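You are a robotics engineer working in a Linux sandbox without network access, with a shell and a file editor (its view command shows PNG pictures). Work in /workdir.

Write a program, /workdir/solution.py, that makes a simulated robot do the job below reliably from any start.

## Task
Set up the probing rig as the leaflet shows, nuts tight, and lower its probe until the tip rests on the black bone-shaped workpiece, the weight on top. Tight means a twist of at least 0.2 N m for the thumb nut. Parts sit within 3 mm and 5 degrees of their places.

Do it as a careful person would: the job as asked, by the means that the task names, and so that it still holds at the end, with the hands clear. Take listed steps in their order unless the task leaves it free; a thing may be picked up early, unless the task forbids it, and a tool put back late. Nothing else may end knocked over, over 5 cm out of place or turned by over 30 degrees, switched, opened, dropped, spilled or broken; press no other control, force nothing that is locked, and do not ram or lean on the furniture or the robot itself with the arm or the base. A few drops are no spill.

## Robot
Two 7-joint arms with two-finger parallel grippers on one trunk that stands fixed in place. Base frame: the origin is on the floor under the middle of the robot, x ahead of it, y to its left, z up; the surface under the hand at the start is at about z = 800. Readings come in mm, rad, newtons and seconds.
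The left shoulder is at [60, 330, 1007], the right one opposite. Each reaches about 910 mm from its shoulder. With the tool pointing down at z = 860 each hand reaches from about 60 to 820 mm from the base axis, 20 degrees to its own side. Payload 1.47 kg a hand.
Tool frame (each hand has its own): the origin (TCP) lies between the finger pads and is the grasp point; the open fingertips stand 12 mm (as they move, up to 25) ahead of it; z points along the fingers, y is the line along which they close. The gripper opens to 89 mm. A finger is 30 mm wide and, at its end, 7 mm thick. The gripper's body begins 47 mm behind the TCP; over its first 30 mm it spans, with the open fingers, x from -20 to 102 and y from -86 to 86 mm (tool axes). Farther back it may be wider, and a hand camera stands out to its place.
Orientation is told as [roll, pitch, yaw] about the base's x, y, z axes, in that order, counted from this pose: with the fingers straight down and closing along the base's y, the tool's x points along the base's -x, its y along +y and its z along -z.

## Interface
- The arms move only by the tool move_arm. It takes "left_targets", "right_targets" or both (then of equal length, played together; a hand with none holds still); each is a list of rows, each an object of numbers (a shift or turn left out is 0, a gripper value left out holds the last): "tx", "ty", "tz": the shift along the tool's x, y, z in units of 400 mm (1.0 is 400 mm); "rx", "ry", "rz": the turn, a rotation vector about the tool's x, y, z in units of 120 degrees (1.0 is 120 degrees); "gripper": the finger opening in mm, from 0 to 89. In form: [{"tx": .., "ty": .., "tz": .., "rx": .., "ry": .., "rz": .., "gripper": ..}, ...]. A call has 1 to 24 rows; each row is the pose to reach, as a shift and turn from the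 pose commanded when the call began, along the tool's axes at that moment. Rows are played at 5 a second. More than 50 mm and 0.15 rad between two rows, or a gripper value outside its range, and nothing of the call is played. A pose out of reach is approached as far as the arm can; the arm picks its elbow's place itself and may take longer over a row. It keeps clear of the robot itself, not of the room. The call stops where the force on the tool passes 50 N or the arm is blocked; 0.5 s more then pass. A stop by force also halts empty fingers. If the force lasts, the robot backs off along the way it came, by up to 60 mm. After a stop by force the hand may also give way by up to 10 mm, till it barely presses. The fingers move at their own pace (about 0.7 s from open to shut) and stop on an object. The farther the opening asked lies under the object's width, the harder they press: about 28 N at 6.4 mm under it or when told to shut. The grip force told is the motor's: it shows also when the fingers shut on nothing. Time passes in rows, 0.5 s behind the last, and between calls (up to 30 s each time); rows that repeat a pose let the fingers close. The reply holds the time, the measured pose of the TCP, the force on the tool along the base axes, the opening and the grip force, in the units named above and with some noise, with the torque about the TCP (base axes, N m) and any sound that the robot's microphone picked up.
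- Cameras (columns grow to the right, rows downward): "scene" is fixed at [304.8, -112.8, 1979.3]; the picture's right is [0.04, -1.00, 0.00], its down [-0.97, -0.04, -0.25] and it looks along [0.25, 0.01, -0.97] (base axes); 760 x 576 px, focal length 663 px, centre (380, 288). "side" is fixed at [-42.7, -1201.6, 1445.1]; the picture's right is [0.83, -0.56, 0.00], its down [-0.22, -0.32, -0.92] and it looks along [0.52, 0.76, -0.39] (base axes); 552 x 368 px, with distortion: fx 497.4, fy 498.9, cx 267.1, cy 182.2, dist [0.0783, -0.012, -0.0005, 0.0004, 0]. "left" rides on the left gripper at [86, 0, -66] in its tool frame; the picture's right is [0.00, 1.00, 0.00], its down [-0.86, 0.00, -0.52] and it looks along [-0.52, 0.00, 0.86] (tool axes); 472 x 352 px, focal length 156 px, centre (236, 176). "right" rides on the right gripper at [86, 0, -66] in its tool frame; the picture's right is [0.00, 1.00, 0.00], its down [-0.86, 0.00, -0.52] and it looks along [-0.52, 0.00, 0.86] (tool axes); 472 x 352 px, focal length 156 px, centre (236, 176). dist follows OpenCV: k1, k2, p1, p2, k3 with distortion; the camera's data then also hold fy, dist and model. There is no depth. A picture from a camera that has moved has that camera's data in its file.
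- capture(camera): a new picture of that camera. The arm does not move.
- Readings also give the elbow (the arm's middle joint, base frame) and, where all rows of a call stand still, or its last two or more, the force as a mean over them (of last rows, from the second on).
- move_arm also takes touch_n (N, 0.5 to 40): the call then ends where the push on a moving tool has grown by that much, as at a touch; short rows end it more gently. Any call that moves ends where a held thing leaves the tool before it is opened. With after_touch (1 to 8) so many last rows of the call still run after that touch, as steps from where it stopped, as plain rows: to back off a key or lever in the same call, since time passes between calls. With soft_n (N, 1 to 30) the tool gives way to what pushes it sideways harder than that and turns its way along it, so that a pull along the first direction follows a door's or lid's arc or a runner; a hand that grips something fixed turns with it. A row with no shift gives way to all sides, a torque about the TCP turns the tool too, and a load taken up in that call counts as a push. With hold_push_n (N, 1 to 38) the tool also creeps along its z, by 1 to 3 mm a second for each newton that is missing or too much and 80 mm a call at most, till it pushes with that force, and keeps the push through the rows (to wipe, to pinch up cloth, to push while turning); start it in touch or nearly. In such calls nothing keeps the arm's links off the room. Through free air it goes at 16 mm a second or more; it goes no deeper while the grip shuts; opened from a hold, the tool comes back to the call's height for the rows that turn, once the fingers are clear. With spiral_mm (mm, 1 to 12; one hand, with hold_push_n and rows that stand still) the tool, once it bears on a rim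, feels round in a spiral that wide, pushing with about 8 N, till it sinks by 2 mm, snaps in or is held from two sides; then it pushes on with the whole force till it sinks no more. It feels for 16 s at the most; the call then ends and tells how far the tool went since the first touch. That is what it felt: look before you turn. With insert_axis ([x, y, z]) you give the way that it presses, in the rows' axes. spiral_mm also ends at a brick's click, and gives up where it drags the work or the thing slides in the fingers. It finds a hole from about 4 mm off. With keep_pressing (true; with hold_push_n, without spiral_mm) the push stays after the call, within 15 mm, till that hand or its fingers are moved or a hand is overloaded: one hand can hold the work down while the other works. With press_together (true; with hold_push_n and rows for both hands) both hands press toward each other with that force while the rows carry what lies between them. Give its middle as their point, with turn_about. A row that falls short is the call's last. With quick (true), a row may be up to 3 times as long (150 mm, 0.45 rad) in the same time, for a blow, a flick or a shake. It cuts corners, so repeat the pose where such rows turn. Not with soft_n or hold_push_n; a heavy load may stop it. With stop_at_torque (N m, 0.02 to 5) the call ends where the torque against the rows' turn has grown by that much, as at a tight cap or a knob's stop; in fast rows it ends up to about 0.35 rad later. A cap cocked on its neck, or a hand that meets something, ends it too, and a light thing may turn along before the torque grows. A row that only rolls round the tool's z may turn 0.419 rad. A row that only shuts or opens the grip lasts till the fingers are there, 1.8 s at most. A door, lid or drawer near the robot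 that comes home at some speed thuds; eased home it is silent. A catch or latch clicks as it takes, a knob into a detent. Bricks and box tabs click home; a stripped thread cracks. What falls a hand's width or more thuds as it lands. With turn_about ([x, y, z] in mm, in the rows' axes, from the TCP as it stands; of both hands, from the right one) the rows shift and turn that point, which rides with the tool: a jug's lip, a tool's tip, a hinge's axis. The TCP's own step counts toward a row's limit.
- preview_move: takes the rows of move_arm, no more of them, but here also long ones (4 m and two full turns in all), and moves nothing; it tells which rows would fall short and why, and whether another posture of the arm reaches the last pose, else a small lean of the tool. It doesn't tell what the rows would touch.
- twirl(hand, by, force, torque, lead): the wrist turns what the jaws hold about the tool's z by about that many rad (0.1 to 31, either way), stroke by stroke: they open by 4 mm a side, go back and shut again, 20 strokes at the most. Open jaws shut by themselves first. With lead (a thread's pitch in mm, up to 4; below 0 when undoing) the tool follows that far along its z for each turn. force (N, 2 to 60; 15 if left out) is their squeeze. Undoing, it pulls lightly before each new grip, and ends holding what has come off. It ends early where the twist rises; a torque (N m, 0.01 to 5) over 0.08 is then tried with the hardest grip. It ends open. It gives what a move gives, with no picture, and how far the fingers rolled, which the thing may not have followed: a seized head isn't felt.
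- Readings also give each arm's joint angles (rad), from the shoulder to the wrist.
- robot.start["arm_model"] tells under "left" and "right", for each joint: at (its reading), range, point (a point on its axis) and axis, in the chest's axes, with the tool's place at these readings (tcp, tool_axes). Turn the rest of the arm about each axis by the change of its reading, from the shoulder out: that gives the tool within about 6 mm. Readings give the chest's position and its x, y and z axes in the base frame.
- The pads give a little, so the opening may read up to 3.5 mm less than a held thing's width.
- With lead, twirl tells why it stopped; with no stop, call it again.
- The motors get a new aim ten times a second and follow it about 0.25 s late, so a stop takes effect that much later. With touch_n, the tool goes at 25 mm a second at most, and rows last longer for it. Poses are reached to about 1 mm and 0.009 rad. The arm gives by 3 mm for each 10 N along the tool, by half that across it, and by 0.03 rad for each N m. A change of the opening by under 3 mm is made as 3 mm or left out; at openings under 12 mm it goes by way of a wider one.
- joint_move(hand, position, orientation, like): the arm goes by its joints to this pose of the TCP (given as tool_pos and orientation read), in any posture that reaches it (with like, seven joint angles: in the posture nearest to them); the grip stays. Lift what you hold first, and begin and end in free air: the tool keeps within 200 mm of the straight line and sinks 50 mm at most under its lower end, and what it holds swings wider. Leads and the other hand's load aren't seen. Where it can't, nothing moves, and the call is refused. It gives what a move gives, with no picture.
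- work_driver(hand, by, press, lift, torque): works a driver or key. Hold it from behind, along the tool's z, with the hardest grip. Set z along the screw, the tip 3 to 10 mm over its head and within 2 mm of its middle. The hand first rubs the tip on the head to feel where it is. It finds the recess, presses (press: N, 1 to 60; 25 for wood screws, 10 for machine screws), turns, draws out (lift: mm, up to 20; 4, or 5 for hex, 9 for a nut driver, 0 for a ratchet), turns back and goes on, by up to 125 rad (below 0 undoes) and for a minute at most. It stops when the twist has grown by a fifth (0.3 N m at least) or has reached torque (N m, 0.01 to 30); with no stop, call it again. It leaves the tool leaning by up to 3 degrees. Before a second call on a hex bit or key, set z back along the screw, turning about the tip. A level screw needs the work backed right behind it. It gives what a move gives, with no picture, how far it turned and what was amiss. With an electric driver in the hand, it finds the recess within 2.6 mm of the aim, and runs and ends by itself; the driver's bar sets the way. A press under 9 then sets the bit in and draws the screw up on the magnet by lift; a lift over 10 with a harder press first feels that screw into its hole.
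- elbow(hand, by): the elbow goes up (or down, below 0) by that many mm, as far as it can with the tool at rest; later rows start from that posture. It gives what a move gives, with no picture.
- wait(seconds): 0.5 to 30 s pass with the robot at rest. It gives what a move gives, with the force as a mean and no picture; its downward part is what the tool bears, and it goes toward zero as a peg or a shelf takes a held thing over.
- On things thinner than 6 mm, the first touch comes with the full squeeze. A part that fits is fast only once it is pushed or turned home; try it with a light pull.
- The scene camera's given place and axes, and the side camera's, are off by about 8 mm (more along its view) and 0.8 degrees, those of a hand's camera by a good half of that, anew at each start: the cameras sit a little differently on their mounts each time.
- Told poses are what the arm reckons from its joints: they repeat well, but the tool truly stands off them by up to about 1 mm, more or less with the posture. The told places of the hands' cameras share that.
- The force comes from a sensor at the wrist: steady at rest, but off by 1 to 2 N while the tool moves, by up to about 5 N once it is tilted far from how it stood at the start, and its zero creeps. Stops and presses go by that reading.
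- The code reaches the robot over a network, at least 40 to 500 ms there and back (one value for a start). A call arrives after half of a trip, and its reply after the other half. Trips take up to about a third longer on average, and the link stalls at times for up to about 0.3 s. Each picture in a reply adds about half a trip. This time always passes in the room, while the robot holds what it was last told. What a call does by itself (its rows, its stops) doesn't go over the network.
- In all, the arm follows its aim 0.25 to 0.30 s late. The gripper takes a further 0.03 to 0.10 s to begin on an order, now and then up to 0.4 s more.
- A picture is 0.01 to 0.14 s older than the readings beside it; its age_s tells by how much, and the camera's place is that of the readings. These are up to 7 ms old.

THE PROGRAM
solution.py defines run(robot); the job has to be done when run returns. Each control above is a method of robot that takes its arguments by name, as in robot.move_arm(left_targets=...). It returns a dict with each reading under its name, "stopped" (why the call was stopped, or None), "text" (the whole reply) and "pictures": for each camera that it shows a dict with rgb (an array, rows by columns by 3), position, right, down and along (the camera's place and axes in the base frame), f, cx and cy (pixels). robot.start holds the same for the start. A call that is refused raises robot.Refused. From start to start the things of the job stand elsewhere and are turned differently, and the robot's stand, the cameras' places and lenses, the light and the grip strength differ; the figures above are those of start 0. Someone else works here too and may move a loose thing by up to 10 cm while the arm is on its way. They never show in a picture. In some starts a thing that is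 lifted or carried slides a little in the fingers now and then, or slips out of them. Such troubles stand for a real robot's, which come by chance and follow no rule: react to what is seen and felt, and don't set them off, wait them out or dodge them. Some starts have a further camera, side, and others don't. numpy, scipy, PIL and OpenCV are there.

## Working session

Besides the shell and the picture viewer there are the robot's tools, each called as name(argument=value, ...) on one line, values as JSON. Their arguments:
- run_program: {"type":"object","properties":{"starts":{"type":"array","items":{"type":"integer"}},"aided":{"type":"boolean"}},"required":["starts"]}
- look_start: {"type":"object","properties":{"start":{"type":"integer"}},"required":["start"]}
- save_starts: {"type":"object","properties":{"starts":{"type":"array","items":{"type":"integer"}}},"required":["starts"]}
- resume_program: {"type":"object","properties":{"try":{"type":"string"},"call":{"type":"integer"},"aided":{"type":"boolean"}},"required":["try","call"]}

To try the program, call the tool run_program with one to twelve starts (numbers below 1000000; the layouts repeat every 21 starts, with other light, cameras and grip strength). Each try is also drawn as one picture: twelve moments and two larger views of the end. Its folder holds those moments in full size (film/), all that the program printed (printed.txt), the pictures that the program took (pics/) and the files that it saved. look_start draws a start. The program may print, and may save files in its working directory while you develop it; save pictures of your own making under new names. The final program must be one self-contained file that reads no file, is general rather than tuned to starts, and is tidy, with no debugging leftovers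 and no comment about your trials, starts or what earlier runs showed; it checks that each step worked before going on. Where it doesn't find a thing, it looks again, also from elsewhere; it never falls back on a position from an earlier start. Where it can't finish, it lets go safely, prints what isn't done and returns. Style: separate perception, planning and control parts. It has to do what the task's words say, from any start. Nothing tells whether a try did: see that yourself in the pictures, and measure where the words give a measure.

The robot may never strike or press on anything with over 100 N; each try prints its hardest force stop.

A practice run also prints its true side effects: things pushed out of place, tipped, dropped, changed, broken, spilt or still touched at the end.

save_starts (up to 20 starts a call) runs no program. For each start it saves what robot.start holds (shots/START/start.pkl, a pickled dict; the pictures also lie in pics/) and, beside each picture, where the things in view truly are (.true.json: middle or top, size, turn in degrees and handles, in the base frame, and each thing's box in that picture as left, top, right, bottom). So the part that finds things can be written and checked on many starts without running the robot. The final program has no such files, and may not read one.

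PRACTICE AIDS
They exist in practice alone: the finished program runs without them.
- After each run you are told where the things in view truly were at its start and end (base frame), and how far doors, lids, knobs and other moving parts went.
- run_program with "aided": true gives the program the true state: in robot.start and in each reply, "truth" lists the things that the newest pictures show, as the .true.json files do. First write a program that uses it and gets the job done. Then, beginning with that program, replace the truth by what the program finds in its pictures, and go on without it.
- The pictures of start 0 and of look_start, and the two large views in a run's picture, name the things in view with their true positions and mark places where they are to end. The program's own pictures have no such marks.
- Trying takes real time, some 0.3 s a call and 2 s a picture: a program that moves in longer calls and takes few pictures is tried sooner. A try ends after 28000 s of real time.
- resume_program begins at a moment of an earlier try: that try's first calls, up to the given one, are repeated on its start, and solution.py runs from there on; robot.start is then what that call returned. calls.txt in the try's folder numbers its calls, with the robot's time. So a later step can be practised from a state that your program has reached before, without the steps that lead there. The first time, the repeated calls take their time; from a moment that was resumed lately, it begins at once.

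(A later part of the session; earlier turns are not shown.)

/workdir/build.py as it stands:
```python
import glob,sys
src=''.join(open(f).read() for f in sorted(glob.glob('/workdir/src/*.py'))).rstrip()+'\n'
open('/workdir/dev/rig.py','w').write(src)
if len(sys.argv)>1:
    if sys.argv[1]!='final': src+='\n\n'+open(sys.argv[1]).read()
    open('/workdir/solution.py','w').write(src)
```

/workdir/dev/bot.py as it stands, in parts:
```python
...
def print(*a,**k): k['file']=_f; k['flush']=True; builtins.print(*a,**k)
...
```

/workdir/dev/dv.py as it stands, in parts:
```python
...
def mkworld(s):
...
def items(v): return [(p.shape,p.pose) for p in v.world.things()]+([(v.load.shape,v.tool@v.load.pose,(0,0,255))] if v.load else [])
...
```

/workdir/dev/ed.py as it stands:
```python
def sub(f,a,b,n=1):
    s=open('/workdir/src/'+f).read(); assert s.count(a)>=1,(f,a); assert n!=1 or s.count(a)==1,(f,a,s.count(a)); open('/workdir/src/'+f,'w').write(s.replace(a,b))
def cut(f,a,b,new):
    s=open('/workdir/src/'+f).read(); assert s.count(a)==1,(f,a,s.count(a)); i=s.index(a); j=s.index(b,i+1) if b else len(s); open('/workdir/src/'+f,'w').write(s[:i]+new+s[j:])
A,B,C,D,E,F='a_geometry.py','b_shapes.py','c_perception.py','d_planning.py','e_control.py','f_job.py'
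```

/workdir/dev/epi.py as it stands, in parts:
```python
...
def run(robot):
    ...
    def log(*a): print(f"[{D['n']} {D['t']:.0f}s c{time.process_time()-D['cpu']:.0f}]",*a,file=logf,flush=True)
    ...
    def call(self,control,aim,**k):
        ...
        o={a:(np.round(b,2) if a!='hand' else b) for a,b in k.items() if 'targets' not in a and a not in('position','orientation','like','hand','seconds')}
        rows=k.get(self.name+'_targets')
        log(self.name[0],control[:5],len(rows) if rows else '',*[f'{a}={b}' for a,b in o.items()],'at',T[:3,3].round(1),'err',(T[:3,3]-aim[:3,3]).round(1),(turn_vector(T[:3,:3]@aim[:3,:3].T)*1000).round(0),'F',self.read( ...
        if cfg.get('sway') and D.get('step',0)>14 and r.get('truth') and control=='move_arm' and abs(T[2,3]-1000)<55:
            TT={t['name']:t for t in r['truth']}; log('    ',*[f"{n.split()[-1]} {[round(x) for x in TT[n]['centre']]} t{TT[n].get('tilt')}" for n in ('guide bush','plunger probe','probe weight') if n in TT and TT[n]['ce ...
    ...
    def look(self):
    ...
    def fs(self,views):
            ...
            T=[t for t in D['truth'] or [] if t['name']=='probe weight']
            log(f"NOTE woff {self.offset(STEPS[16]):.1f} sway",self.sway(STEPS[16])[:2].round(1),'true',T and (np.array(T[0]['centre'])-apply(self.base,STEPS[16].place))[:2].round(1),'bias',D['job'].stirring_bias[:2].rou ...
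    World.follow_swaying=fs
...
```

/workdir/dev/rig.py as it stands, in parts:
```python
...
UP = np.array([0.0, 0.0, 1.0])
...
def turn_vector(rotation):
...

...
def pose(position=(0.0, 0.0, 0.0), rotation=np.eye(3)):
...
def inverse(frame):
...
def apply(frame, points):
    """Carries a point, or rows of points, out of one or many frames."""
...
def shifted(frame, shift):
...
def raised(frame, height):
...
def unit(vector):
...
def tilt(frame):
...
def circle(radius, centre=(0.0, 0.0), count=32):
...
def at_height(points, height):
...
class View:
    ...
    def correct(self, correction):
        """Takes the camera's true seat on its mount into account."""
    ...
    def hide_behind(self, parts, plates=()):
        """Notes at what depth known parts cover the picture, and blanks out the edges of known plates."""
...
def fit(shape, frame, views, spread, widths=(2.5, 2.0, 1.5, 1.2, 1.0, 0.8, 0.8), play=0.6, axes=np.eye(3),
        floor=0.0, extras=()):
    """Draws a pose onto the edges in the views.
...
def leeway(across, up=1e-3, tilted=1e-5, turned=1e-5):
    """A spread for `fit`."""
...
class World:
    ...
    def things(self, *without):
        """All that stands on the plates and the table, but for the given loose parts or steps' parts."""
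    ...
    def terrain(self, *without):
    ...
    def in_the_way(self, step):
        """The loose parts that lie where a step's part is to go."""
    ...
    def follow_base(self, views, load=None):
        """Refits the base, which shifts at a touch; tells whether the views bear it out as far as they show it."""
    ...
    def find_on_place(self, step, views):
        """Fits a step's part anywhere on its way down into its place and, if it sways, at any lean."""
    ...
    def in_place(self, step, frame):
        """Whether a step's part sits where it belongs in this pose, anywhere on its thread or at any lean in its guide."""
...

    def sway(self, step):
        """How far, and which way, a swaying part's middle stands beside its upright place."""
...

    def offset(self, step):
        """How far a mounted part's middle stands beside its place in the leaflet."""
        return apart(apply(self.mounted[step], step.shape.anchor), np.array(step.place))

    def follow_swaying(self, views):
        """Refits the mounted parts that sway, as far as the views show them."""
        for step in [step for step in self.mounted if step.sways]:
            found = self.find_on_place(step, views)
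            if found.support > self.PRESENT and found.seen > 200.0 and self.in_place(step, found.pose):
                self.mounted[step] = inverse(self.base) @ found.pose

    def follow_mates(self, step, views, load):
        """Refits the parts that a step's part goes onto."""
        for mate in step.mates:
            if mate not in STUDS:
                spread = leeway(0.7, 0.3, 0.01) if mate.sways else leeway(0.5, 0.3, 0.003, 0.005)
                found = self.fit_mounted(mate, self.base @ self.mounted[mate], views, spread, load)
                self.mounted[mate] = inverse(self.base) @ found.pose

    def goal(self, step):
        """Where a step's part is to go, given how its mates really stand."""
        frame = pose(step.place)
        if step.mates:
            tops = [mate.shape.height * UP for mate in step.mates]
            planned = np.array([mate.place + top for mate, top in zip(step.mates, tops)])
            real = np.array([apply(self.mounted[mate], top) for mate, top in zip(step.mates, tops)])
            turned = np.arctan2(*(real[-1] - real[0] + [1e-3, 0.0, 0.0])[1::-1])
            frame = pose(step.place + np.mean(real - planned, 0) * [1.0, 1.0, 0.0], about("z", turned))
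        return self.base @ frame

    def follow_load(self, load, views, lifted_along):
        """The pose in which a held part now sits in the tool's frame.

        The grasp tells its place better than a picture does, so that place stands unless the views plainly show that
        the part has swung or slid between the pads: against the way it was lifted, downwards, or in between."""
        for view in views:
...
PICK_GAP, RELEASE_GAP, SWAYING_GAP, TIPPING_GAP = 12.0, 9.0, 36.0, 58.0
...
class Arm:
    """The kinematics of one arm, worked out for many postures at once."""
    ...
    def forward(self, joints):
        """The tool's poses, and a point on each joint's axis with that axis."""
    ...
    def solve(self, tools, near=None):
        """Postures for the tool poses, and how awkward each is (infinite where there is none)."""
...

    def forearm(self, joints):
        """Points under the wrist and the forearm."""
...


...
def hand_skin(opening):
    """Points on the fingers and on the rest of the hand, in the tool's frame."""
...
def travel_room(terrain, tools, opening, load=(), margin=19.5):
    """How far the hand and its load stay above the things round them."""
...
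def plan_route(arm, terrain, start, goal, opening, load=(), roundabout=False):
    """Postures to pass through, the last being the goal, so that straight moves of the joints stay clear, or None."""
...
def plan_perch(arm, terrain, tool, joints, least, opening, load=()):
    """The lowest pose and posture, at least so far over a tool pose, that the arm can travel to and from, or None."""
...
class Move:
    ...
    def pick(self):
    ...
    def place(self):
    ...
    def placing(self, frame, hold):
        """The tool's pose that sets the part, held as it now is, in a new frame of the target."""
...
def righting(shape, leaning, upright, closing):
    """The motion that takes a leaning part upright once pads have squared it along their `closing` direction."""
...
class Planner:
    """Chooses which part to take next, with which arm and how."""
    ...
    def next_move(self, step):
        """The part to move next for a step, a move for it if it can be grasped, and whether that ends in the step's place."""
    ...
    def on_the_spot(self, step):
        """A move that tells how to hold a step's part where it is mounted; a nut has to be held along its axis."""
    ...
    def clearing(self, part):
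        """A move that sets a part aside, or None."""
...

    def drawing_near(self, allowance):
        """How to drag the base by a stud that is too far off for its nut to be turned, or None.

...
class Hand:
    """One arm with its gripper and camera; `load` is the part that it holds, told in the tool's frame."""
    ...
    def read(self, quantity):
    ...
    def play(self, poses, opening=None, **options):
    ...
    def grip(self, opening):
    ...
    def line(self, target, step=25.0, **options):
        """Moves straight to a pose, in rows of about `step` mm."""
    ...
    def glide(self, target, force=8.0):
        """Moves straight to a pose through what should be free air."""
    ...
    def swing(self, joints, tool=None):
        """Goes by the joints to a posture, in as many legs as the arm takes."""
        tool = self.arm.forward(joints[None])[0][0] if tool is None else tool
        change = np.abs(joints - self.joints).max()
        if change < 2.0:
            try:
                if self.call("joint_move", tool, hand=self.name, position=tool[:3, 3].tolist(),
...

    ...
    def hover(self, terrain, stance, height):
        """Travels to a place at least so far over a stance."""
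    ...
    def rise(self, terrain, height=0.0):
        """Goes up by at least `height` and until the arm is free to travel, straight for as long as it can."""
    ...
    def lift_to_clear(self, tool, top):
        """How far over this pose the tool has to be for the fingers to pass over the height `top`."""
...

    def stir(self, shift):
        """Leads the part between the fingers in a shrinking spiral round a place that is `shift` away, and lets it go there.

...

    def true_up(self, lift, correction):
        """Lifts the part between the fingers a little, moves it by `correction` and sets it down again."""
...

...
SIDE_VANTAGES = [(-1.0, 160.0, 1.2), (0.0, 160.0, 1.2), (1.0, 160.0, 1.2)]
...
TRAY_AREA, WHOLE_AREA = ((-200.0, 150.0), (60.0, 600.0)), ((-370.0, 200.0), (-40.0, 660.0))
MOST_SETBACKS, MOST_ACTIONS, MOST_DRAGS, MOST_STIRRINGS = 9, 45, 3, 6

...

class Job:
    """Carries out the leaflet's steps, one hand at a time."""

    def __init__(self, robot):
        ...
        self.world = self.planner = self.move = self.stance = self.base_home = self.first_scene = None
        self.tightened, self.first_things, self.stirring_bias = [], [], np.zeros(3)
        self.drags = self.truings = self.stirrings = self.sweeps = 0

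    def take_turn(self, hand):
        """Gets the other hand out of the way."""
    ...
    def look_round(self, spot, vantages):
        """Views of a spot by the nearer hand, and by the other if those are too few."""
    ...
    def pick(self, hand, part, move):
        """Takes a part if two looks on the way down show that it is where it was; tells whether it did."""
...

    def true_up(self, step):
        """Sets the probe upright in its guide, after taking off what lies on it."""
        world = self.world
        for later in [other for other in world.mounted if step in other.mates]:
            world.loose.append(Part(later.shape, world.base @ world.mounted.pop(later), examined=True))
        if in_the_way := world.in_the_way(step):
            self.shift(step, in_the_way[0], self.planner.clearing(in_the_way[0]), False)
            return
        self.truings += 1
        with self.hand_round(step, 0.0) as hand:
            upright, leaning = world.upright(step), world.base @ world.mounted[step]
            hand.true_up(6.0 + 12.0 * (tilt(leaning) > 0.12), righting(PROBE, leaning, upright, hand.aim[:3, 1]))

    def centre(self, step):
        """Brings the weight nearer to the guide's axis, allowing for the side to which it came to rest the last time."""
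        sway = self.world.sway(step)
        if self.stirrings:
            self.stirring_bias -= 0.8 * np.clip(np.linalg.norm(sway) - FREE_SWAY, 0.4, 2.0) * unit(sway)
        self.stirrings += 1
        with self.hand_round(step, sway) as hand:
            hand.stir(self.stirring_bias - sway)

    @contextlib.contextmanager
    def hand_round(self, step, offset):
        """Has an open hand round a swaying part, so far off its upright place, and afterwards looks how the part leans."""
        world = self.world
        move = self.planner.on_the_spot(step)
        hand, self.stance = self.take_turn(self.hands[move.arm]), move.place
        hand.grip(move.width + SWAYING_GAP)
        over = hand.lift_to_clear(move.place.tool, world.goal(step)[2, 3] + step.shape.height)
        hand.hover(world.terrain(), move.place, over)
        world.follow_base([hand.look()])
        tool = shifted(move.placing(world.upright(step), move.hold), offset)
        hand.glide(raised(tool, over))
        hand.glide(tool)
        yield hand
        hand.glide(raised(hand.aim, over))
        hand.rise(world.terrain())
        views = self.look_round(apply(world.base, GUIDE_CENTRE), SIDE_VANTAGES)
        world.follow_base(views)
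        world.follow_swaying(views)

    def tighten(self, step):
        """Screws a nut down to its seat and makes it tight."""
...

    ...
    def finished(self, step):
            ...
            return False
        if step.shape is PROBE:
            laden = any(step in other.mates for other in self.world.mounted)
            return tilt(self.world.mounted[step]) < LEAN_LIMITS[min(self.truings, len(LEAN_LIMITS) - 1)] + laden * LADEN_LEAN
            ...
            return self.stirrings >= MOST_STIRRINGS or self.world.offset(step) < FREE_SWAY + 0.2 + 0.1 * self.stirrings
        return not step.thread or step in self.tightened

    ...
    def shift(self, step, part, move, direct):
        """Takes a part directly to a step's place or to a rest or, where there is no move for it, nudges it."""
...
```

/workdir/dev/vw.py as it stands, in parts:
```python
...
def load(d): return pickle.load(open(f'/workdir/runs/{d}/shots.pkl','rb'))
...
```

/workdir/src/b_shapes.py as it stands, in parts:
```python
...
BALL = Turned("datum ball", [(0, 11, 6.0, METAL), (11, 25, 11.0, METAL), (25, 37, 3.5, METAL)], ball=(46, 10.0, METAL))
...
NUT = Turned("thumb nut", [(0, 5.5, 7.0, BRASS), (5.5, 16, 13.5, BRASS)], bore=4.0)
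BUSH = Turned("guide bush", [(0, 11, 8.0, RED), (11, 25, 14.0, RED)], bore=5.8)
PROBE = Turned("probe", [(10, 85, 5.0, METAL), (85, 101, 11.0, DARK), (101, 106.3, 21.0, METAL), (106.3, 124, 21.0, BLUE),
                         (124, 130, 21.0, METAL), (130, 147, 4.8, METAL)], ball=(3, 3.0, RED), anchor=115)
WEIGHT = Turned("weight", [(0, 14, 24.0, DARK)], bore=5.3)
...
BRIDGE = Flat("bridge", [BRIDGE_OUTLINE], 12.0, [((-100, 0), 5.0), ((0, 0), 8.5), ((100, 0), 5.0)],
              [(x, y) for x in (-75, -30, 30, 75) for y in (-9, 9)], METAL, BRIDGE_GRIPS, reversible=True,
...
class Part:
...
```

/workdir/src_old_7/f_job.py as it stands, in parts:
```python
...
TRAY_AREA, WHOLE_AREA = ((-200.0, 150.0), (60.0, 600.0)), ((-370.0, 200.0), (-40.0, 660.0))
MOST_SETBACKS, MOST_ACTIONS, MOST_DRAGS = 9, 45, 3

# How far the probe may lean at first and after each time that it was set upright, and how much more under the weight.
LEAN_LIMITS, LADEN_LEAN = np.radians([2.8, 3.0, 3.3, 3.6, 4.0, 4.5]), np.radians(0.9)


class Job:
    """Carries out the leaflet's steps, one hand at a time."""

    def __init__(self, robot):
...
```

```bash
cd /workdir/dev && cat > c1.py <<'X'
from dv import *
st=pickle.load(open('/workdir/runs/034_start106/dbg/step14.pkl','rb')); w=mkworld(st['world'])
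arms=[Arm(st['start'],h) for h in('left','right')]; pl=Planner(w,arms); part,move,direct=pl.next_move(STEPS[14]); arm=arms[0]; t=w.terrain()
print(move.arm,move.pick.tool,move.pick.joints)
j0=arm.solve(arm.rest[None])[0][0]; op=40.6
over=max(0.0,part.skin[:,2].max()+6-apply(move.pick.tool,hand_skin(41)[0])[:,2].min())
tool,j=plan_perch(arm,t,move.pick.tool,move.pick.joints,over+35,op); print(tool[:3,3],j0,j)
r=plan_route(arm,t,j0,j,op); print(np.array(r))
for a,b in zip([j0]+r,r):
    P=np.linspace(a,b,13); T=arm.forward(P)[0]
    for k in range(13): print(T[k,:3,3].round(0),(turn_vector(T[k,:3,:3]@arm.forward(b[None])[0][0,:3,:3].T)*1000).round(0),travel_room(t,T[k],op).round(0))
print([apply(w.base,s.place) for s in STUDS])
X
python3 c1.py; grep -h "joint.*STOP" /workdir/runs/0[23]*/log.txt | cut -c1-170
```

```text
0 [[  -0.     -1.     -0.    575.97]
 [  -1.      0.      0.   -130.1 ]
 [  -0.      0.     -1.    846.47]
 [   0.      0.      0.      1.  ]] [ 0.73  0.94  0.    0.99  0.    1.22 -0.84]
[ 575.97 -130.1   895.78] [-0.56 -0.67  0.    2.3  -0.    1.51 -0.56] [ 0.73  0.91  0.    0.89  0.    1.34 -0.84]
[[ 0.73  0.95  0.    0.68  0.    1.51 -0.84]
 [ 0.73  0.91  0.    0.89  0.    1.34 -0.84]]
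[ 300.  480. 1080.] [   0.   -0. 1571.] 256.0
[ 348.  469. 1096.] [   0.   -0. 1440.] 273.0
[ 397.  451. 1108.] [   0.   -0. 1309.] 284.0
[ 446.  423. 1114.] [   0.   -0. 1178.] 276.0
[ 494.  387. 1115.] [   0.   -0. 1047.] 277.0
[ 537.  341. 1110.] [  0.  -0. 916.] 272.0
[ 574.  286. 1100.] [  0.  -0. 786.] 270.0
[ 603.  224. 1085.] [  0.  -0. 655.] 143.0
[ 622.  157. 1065.] [  0.  -0. 524.] 123.0
[ 629.   85. 1041.] [  0.  -0. 393.] 115.0
[ 624.   12. 1012.] [  0.  -0. 262.] 71.0
[606. -61. 981.] [  0.  -0. 131.] 39.0
[ 576. -130.  946.] [ 0.  0. -0.] 73.0
[ 576. -130.  946.] [ 0.  0. -0.] 73.0
[ 576. -130.  942.] [-0.  0.  0.] 68.0
[ 577. -131.  938.] [-0.  0.  0.] 64.0
[ 577. -131.  933.] [-0.  0.  0.] 60.0
[ 577. -131.  929.] [-0.  0.  0.] 56.0
[ 577. -131.  925.] [-0.  0.  0.] 52.0
[ 577. -131.  921.] [-0.  0.  0.] 48.0
[ 577. -131.  917.] [-0.  0.  0.] 43.0
[ 577. -131.  913.] [-0.  0.  0.] 39.0
[ 577. -131.  908.] [-0.  0.  0.] 35.0
[ 577. -131.  904.] [-0.  0.  0.] 31.0
[ 576. -130.  900.] [-0.  0.  0.] 27.0
[ 576. -130.  896.] [ 0.  0. -0.] 23.0
[array([599.4 , 164.89, 818.  ]), array([600.93, -35.1 , 818.  ])]
[819 1414s c103] l joint  at [575.2 173.6 941.5] err [ -0.8 303.7  -4.3] [194. 317.  75.] F [-0.1  3.   3.6] w38.1  STOP  the force on the tool passed its limit at 50 N (
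```

```bash
cd /workdir && PYTHONPATH=dev python3 - <<'X'
from ed import *
sub(D,'''    def forearm(self, joints):''','''    def bulge(self, start, end):
        """How far the tool strays from the straight line when the joints go straight from one posture to another."""
        path = self.forward(np.linspace(start, end, 9))[0][:, :3, 3]
        strays = path - np.linspace(path[0], path[-1], 9)
        return max(np.linalg.norm(strays, axis=1).max(), 3.0 * (path[[0, -1], 2].min() - path[:, 2].min()))

    def forearm(self, joints):''')
sub(E,'''        """Goes by the joints to a posture, in as many legs as the arm takes."""''','''        """Goes by the joints to a posture, in legs so short that the arm seeks no way of its own."""''')
sub(E,'        if change < 2.0:\n','        if change < 2.0 and self.arm.bulge(self.joints, joints) < 70.0:\n')
X
grep -n "def find_on_place" -A16 src/c_perception.py | head -5
```

```text
702:    def find_on_place(self, step, views):
703-        """Fits a step's part anywhere on its way down into its place and, if it sways, at any lean."""
704-        self.mask(views, step)
705-        goal, heights = self.goal(step), np.arange(0.0, step.stroke + 3.0, 1.0)
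706-        poses, priors = raised(goal, heights), np.where(heights < step.thread + 1.5, 1.1, 1.0)
```

```bash
cd /workdir && PYTHONPATH=dev python3 - <<'X'
from ed import *
cut(C,'    def sway(self, step):','    def follow_mates','''    def offset(self, step):
        """How far, and which way, a mounted part's middle stands beside its place in the leaflet."""
        return self.base[:3, :2] @ (apply(self.mounted[step], step.shape.anchor) - step.place)[:2]

    def follow_swaying(self, views):
        """Refits the probe and the weight on it against the rest of the rig, as far as the views show them."""
        swaying, seen = [step for step in self.mounted if step.sways], []
        views = [self._set_on_rig(view) for view in views if swaying]
        for step in swaying:
            found = self.find_on_place(step, views)
            if found.support > self.PRESENT and found.seen > 200.0 and self.in_place(step, found.pose):
                self.mounted[step] = inverse(self.base) @ found.pose
                seen.append(step)
        if len(seen) == 2:
            probe, weight = seen
            on_top = Part(weight.shape, pose(np.subtract(weight.place, probe.place)))
            for view in views:
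                view.hide_behind(self.things(*seen))
            found = fit(probe.shape, self.base @ self.mounted[probe], views, leeway(1.5, 0.5, 0.02), play=0.2,
                        floor=self.goal(probe)[2, 3], extras=[on_top])
            self.mounted[probe] = inverse(self.base) @ found.pose
            self.mounted[weight] = self.mounted[probe] @ on_top.pose

    def _set_on_rig(self, view):
        """A copy of a view whose camera is moved to where the firm parts of the rig show that it was."""
        view = copy.copy(view)
        view.hide_behind(self.things())
        firm = [Part(step.shape, local) for step, local in self.mounted.items()
                if step.shape in (BRIDGE, NUT, BUSH, BALL)]
        found = fit(BASE_PRINT, self.base, [view], leeway(1.2, 1.0, 0.004, 0.004), (2.0, 1.5, 1.2, 1.0, 0.8, 0.8), 0.0,
                    extras=[Part(BASE, pose(-BASE_THICKNESS * UP)), *firm])
        view.correct(inverse(view.told) @ self.base @ inverse(found.pose) @ view.camera)
        return view

''')
cut(E,'    def stir','    def true_up','''    def stir(self, correction):
        """Moves the part between the fingers by `correction` and leads it round that place in a shrinking spiral.

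        This works the foot of the rod that the part sits on to the middle of the rod's guide."""
        opening = self.opening
        self.grip(0.0)
        middle = raised(correction @ self.aim, 0.4)
        self.line(middle, 2.0)
        spiral = at_height(np.tile(circle(1.0, count=12), (4, 1)) * np.linspace(4.2, 0.0, 48)[:, None], 0.0)
        for turns in np.split(spiral, 2):
            self.play(shifted(middle, turns))
        self.grip(opening)

''')
cut(F,'    def true_up','    def tighten','''    def true_up(self, step):
        """Sets the probe upright in its guide, after taking off what lies on it."""
        world = self.world
        for later in [other for other in world.mounted if step in other.mates]:
            world.loose.append(Part(later.shape, world.base @ world.mounted.pop(later), examined=True))
        if in_the_way := world.in_the_way(step):
            self.shift(step, in_the_way[0], self.planner.clearing(in_the_way[0]), False)
            return
        self.truings += 1
        with self.hand_round(step) as correction:
            self.hand.true_up(6.0 + 12.0 * (tilt(world.mounted[step]) > 0.12), correction)

    def centre(self, step):
        """Brings the weight nearer to the guide's axis, aiming beside it to allow for how it came to rest before."""
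        self.stirrings += 1
        with self.hand_round(step) as correction:
            self.hand.stir(shifted(correction, self.allowance))
        offset = self.world.offset(step)
        excess = np.clip(np.linalg.norm(offset) - 2.0, 0.0, 2.0)
        self.allowance = 0.85 * self.allowance - 0.45 * excess * unit(offset)

    @contextlib.contextmanager
    def hand_round(self, step):
        """Has an open hand round a swaying part, giving the motion that would right it; then looks how the part leans."""
        world = self.world
        move = self.planner.on_the_spot(step)
        hand, self.stance = self.take_turn(self.hands[move.arm]), move.place
        hand.grip(move.width + SWAYING_GAP)
        over = hand.lift_to_clear(move.place.tool, world.goal(step)[2, 3] + step.shape.height)
        hand.hover(world.terrain(), move.place, over)
        world.follow_base([hand.look()])
        upright = world.upright(step)
        tool = move.placing(upright, move.hold)
        hand.glide(raised(tool, over))
        hand.glide(tool)
        yield righting(step.shape, world.base @ world.mounted[step], upright, tool[:3, 1])
        hand.glide(raised(hand.aim, over))
        hand.rise(world.terrain())
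        views = self.look_round(apply(world.base, GUIDE_CENTRE), SIDE_VANTAGES)
        world.follow_base(views)
        world.follow_swaying(views)

''')
cut(F,'        if step.shape is PROBE:\n            laden','        return not step.thread','''        if step.shape is PROBE and not any(step in other.mates for other in self.world.mounted):
            return tilt(self.world.mounted[step]) < np.interp(self.truings, *LEAN_LIMITS)
        if step.shape is PROBE:
            return tilt(self.world.mounted[step]) < LADEN_LEAN
        if step.shape is WEIGHT:
            return np.linalg.norm(self.world.offset(step)) < np.interp(self.stirrings, *OFFSET_LIMITS)
''')
cut(F,'MOST_SETBACKS, MOST','class Job','''MOST_SETBACKS, MOST_ACTIONS, MOST_DRAGS = 9, 45, 3

# How far the bare probe may lean and the weight may stand off its place, by the number of times that they were righted.
LEAN_LIMITS = ([0, 3, 6], np.radians([3.0, 3.6, 4.5]))
OFFSET_LIMITS = ([0, 10, 16, 20], [2.2, 2.6, 3.0, 7.0])
LADEN_LEAN = np.radians(7.5)


''')
sub(F,'self.tightened, self.first_things, self.stirring_bias =','self.tightened, self.first_things, self.allowance =')
X
python3 - <<'X'
s=open('/workdir/dev/epi.py').read()
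s=s.replace("""log(f"NOTE woff {self.offset(STEPS[16]):.1f} sway",self.sway(STEPS[16])[:2].round(1),""","""log(f"NOTE woff {np.linalg.norm(self.offset(STEPS[16])):.1f}",self.offset(STEPS[16])[:2].round(1),""").replace("stirring_bias","allowance")
s=s.replace("""        rows=k.get(self.name+'_targets')
""","""        rows=k.get(self.name+'_targets')
        if 'like' in k and np.abs(self.joints-k['like']).max()>0.15: log('NOTE posture',(self.joints-k['like']).round(2))
""")
open('/workdir/dev/epi.py','w').write(s)
open('/workdir/dev/x2.py','w').write('''
_fin=Job.finished
def finished(self,step):
    r=_fin(self,step)
    return r and self.stirrings>=8 if step.shape is WEIGHT else r
Job.finished=finished
def stir(self, correction):
    opening = self.opening; var=(_D['job'].stirrings+int(_D['job'].base_home[0]))%2; _log('NOTE var',var)
    self.grip(0.0)
    middle = raised(correction @ self.aim, 0.4)
    self.line(middle, 2.0)
    radii=np.linspace(4.2, 0.0, 48) if var==0 else np.interp(np.arange(96),[0,12,84,95],[4.2,3.2,0.9,0.0])
    spiral = at_height(np.tile(circle(1.0, count=12), (len(radii)//12, 1)) * radii[:, None], 0.0)
    for turns in np.split(spiral, len(radii)//24):
        self.play(shifted(middle, turns))
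    _log('NOTE held',(self.tool[:3,3]-middle[:3,3]).round(1))
    self.grip(opening)
Hand.stir=stir
''')
X
echo '{"resume":["026_start18:16"],"exec":"/workdir/dev/x2.py"}' > cfg.json; python3 build.py dev/epi.py
```

```text
(no output)
```

resume_program(try="026_start18", call=803, aided=true)

```text
start 18: the program ran to its end; ended at 1783 s after 330 calls; force stops 0; side effects: none; picture: runs/035_start18/film.png
truly, at the start (base frame, mm): probing base middle [535.0, -26.0, 858.0], turned -92.0 degrees; locating dowel middle [604.0, 419.0, 821.0], turned 164.0 degrees; locating dowel middle [470.0, 240.0, 827.0], turned 129.0 degrees; locating dowel middle [464.0, 364.0, 827.0], turned 104.0 degrees; locating dowel middle [493.0, 346.0, 827.0], turned 176.0 degrees; locating dowel middle [553.0, 253.0, 827.0], turned 27.0 degrees; bone-shaped workpiece middle [630.0, 329.0, 819.0], turned -90.0 degrees; bowed workpiece middle [628.0, 185.0, 819.0], turned -90.0 degrees; round workpiece middle [541.0, 325.0, 819.0], turned 25.0 degrees; datum ball middle [547.0, 390.0, 834.0], turned 61.0 degrees; bridge column middle [586.0, -379.0, 842.0], turned -106.0 degrees; bridge column middle [497.0, -295.0, 842.0], turned 145.0 degrees; probe bridge middle [631.0, -333.0, 822.0], turned -92.0 degrees; guide bush middle [623.0, -165.0, 814.0], turned -174.0 degrees; plunger probe middle [491.0, -222.0, 827.0], turned -146.0 degrees; probe weight middle [525.0, -478.0, 812.0], turned 132.0 degrees
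truly, at the end (base frame, mm): probing base middle [535.0, -26.0, 858.0], turned -92.0 degrees; locating dowel middle [489.0, -56.0, 827.0], turned 134.0 degrees; locating dowel middle [487.0, 68.0, 827.0], turned 113.0 degrees; locating dowel middle [577.0, 13.0, 827.0], turned 44.0 degrees; locating dowel middle [484.0, 8.0, 827.0], turned 146.0 degrees; bone-shaped workpiece middle [575.0, -23.0, 831.0], turned -92.0 degrees; bowed workpiece middle [493.0, 38.0, 831.0], turned -93.0 degrees; round workpiece middle [489.0, -56.0, 831.0], turned 55.0 degrees; datum ball middle [486.0, -122.0, 835.0], turned 17.0 degrees; bridge column middle [571.0, -127.0, 854.0], turned -88.0 degrees; bridge column middle [579.0, 73.0, 854.0], turned 176.0 degrees; probe bridge middle [574.0, -27.0, 896.0], turned -92.0 degrees; guide bush middle [574.0, -27.0, 904.0], turned -57.0 degrees; plunger probe middle [574.0, -28.0, 917.0], turned 69.0 degrees; probe weight middle [574.0, -29.0, 981.0], turned -145.0 degrees; thumb nut middle [571.0, -127.0, 910.0], turned -12.0 degrees
The rig is set up.
```

```bash
cd /workdir; grep "NOTE\|SETBACK\|Error" runs/035_start18/log.txt | grep -v "NOTE tilt" | cut -c1-190; cd dev; python3 w2.py 035
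```

```text
[851 1313s c3] NOTE woff 3.1 [-2.5 -1.7] true [-3.9 -1.6] bias [0. 0.]
[860 1327s c3] NOTE var 0
[864 1340s c3] NOTE held [-0.1 -0.5 -0.2]
[885 1368s c4] NOTE woff 3.7 [-1.5 -3.3] true [-2.  -2.6] bias [0. 0.]
[894 1380s c5] NOTE var 1
[900 1406s c5] NOTE held [-0.7  0.   0. ]
[921 1433s c6] NOTE woff 1.4 [ 0.4 -1.3] true [ 0.  -0.4] bias [0.3 0.7]
[930 1445s c6] NOTE var 0
[934 1458s c6] NOTE held [ 0.3  0.1 -0.2]
[955 1485s c7] NOTE woff 4.0 [3.6 1.7] true [3.1 1.6] bias [0.3 0.6]
[964 1497s c7] NOTE var 1
[970 1521s c7] NOTE held [ 0.5 -0.1 -0.3]
[991 1548s c8] NOTE woff 2.7 [ 0.  -2.7] true [-1.  -2.5] bias [-0.6  0.1]
[1000 1560s c8] NOTE var 0
[1004 1574s c8] NOTE held [-0.4 -0.1  0.3]
[1025 1601s c9] NOTE woff 1.5 [-0.9 -1.2] true [-2.1 -0.5] bias [-0.5  0.4]
[1034 1613s c10] NOTE var 1
[1040 1637s c10] NOTE held [-0.4  0.  -0.5]
[1061 1664s c11] NOTE woff 2.5 [-1.2 -2.2] true [-1.8 -1.5] bias [-0.4  0.3]
[1070 1676s c11] NOTE var 0
[1074 1689s c11] NOTE held [-0.2  0.1 -0.2]
[1095 1716s c12] NOTE woff 3.1 [-1.7 -2.6] true [-1.9 -2.6] bias [-0.3  0.5]
[1104 1728s c12] NOTE var 1
[1110 1752s c12] NOTE held [-0.6  0.4 -0.4]
[1131 1779s c13] NOTE woff 1.8 [ 0.2 -1.7] true [-0.9 -1.6] bias [0.1 0.8]
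035_start18 851 base err [-0.2 -0.4] bridge [-1.1  0.3] bush [-1.1  0.3] probe [-1.1 -0.7] weight [-4.1 -1.7] |w| 4.4  3.1
035_start18 885 base err [-0.2 -0.1] bridge [-1.1  0.3] bush [-1.1  0.3] probe [-1.1 -0.7] weight [-2.1 -2.7] |w| 3.4  3.7
035_start18 921 base err [-0.1 -0. ] bridge [-1.1  0.3] bush [-1.1  0.3] probe [-1.1 -0.7] weight [-0.1 -0.7] |w| 0.7  1.4
035_start18 955 base err [-0.1 -0.3] bridge [-1.1  0.3] bush [-0.1  0.3] probe [0.9 1.3] weight [2.9 1.3] |w| 3.2  4.0
035_start18 991 base err [ 0.1 -0.7] bridge [-1.1  0.3] bush [-1.1  0.3] probe [-1.1 -0.7] weight [-1.1 -2.7] |w| 2.9  2.7
035_start18 1025 base err [-0.1 -0.2] bridge [-1.1  0.3] bush [-1.1  0.3] probe [-1.1  0.3] weight [-2.1 -0.7] |w| 2.2  1.5
035_start18 1061 base err [ 0.  -0.2] bridge [-1.1  0.3] bush [-1.1  0.3] probe [-1.1 -0.7] weight [-2.1 -1.7] |w| 2.7  2.5
035_start18 1095 base err [-0.3 -0.1] bridge [-1.1  0.3] bush [-1.1  0.3] probe [-1.1 -0.7] weight [-2.1 -2.7] |w| 3.4  3.1
035_start18 1131 base err [-0.2 -0.1] bridge [-1.1  0.3] bush [-1.1  0.3] probe [-1.1 -0.7] weight [-1.1 -1.7] |w| 2.0  1.8
```

```bash
cd /workdir && sed -i 's/radii=np.linspace(4.2, 0.0, 48) if var==0/radii=np.interp(np.arange(168),[0,12,156,167],[4.0,3.0,0.5,0.0]) if var==0/; s/stirrings>=8/stirrings>=6/' dev/x2.py && echo '{"exec":"/workdir/dev/x2.py"}' > cfg.json && python3 build.py dev/epi.py; rm -rf runs/02[0-5]_*/dbg/v*.pkl
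```

```text
(no output)
```

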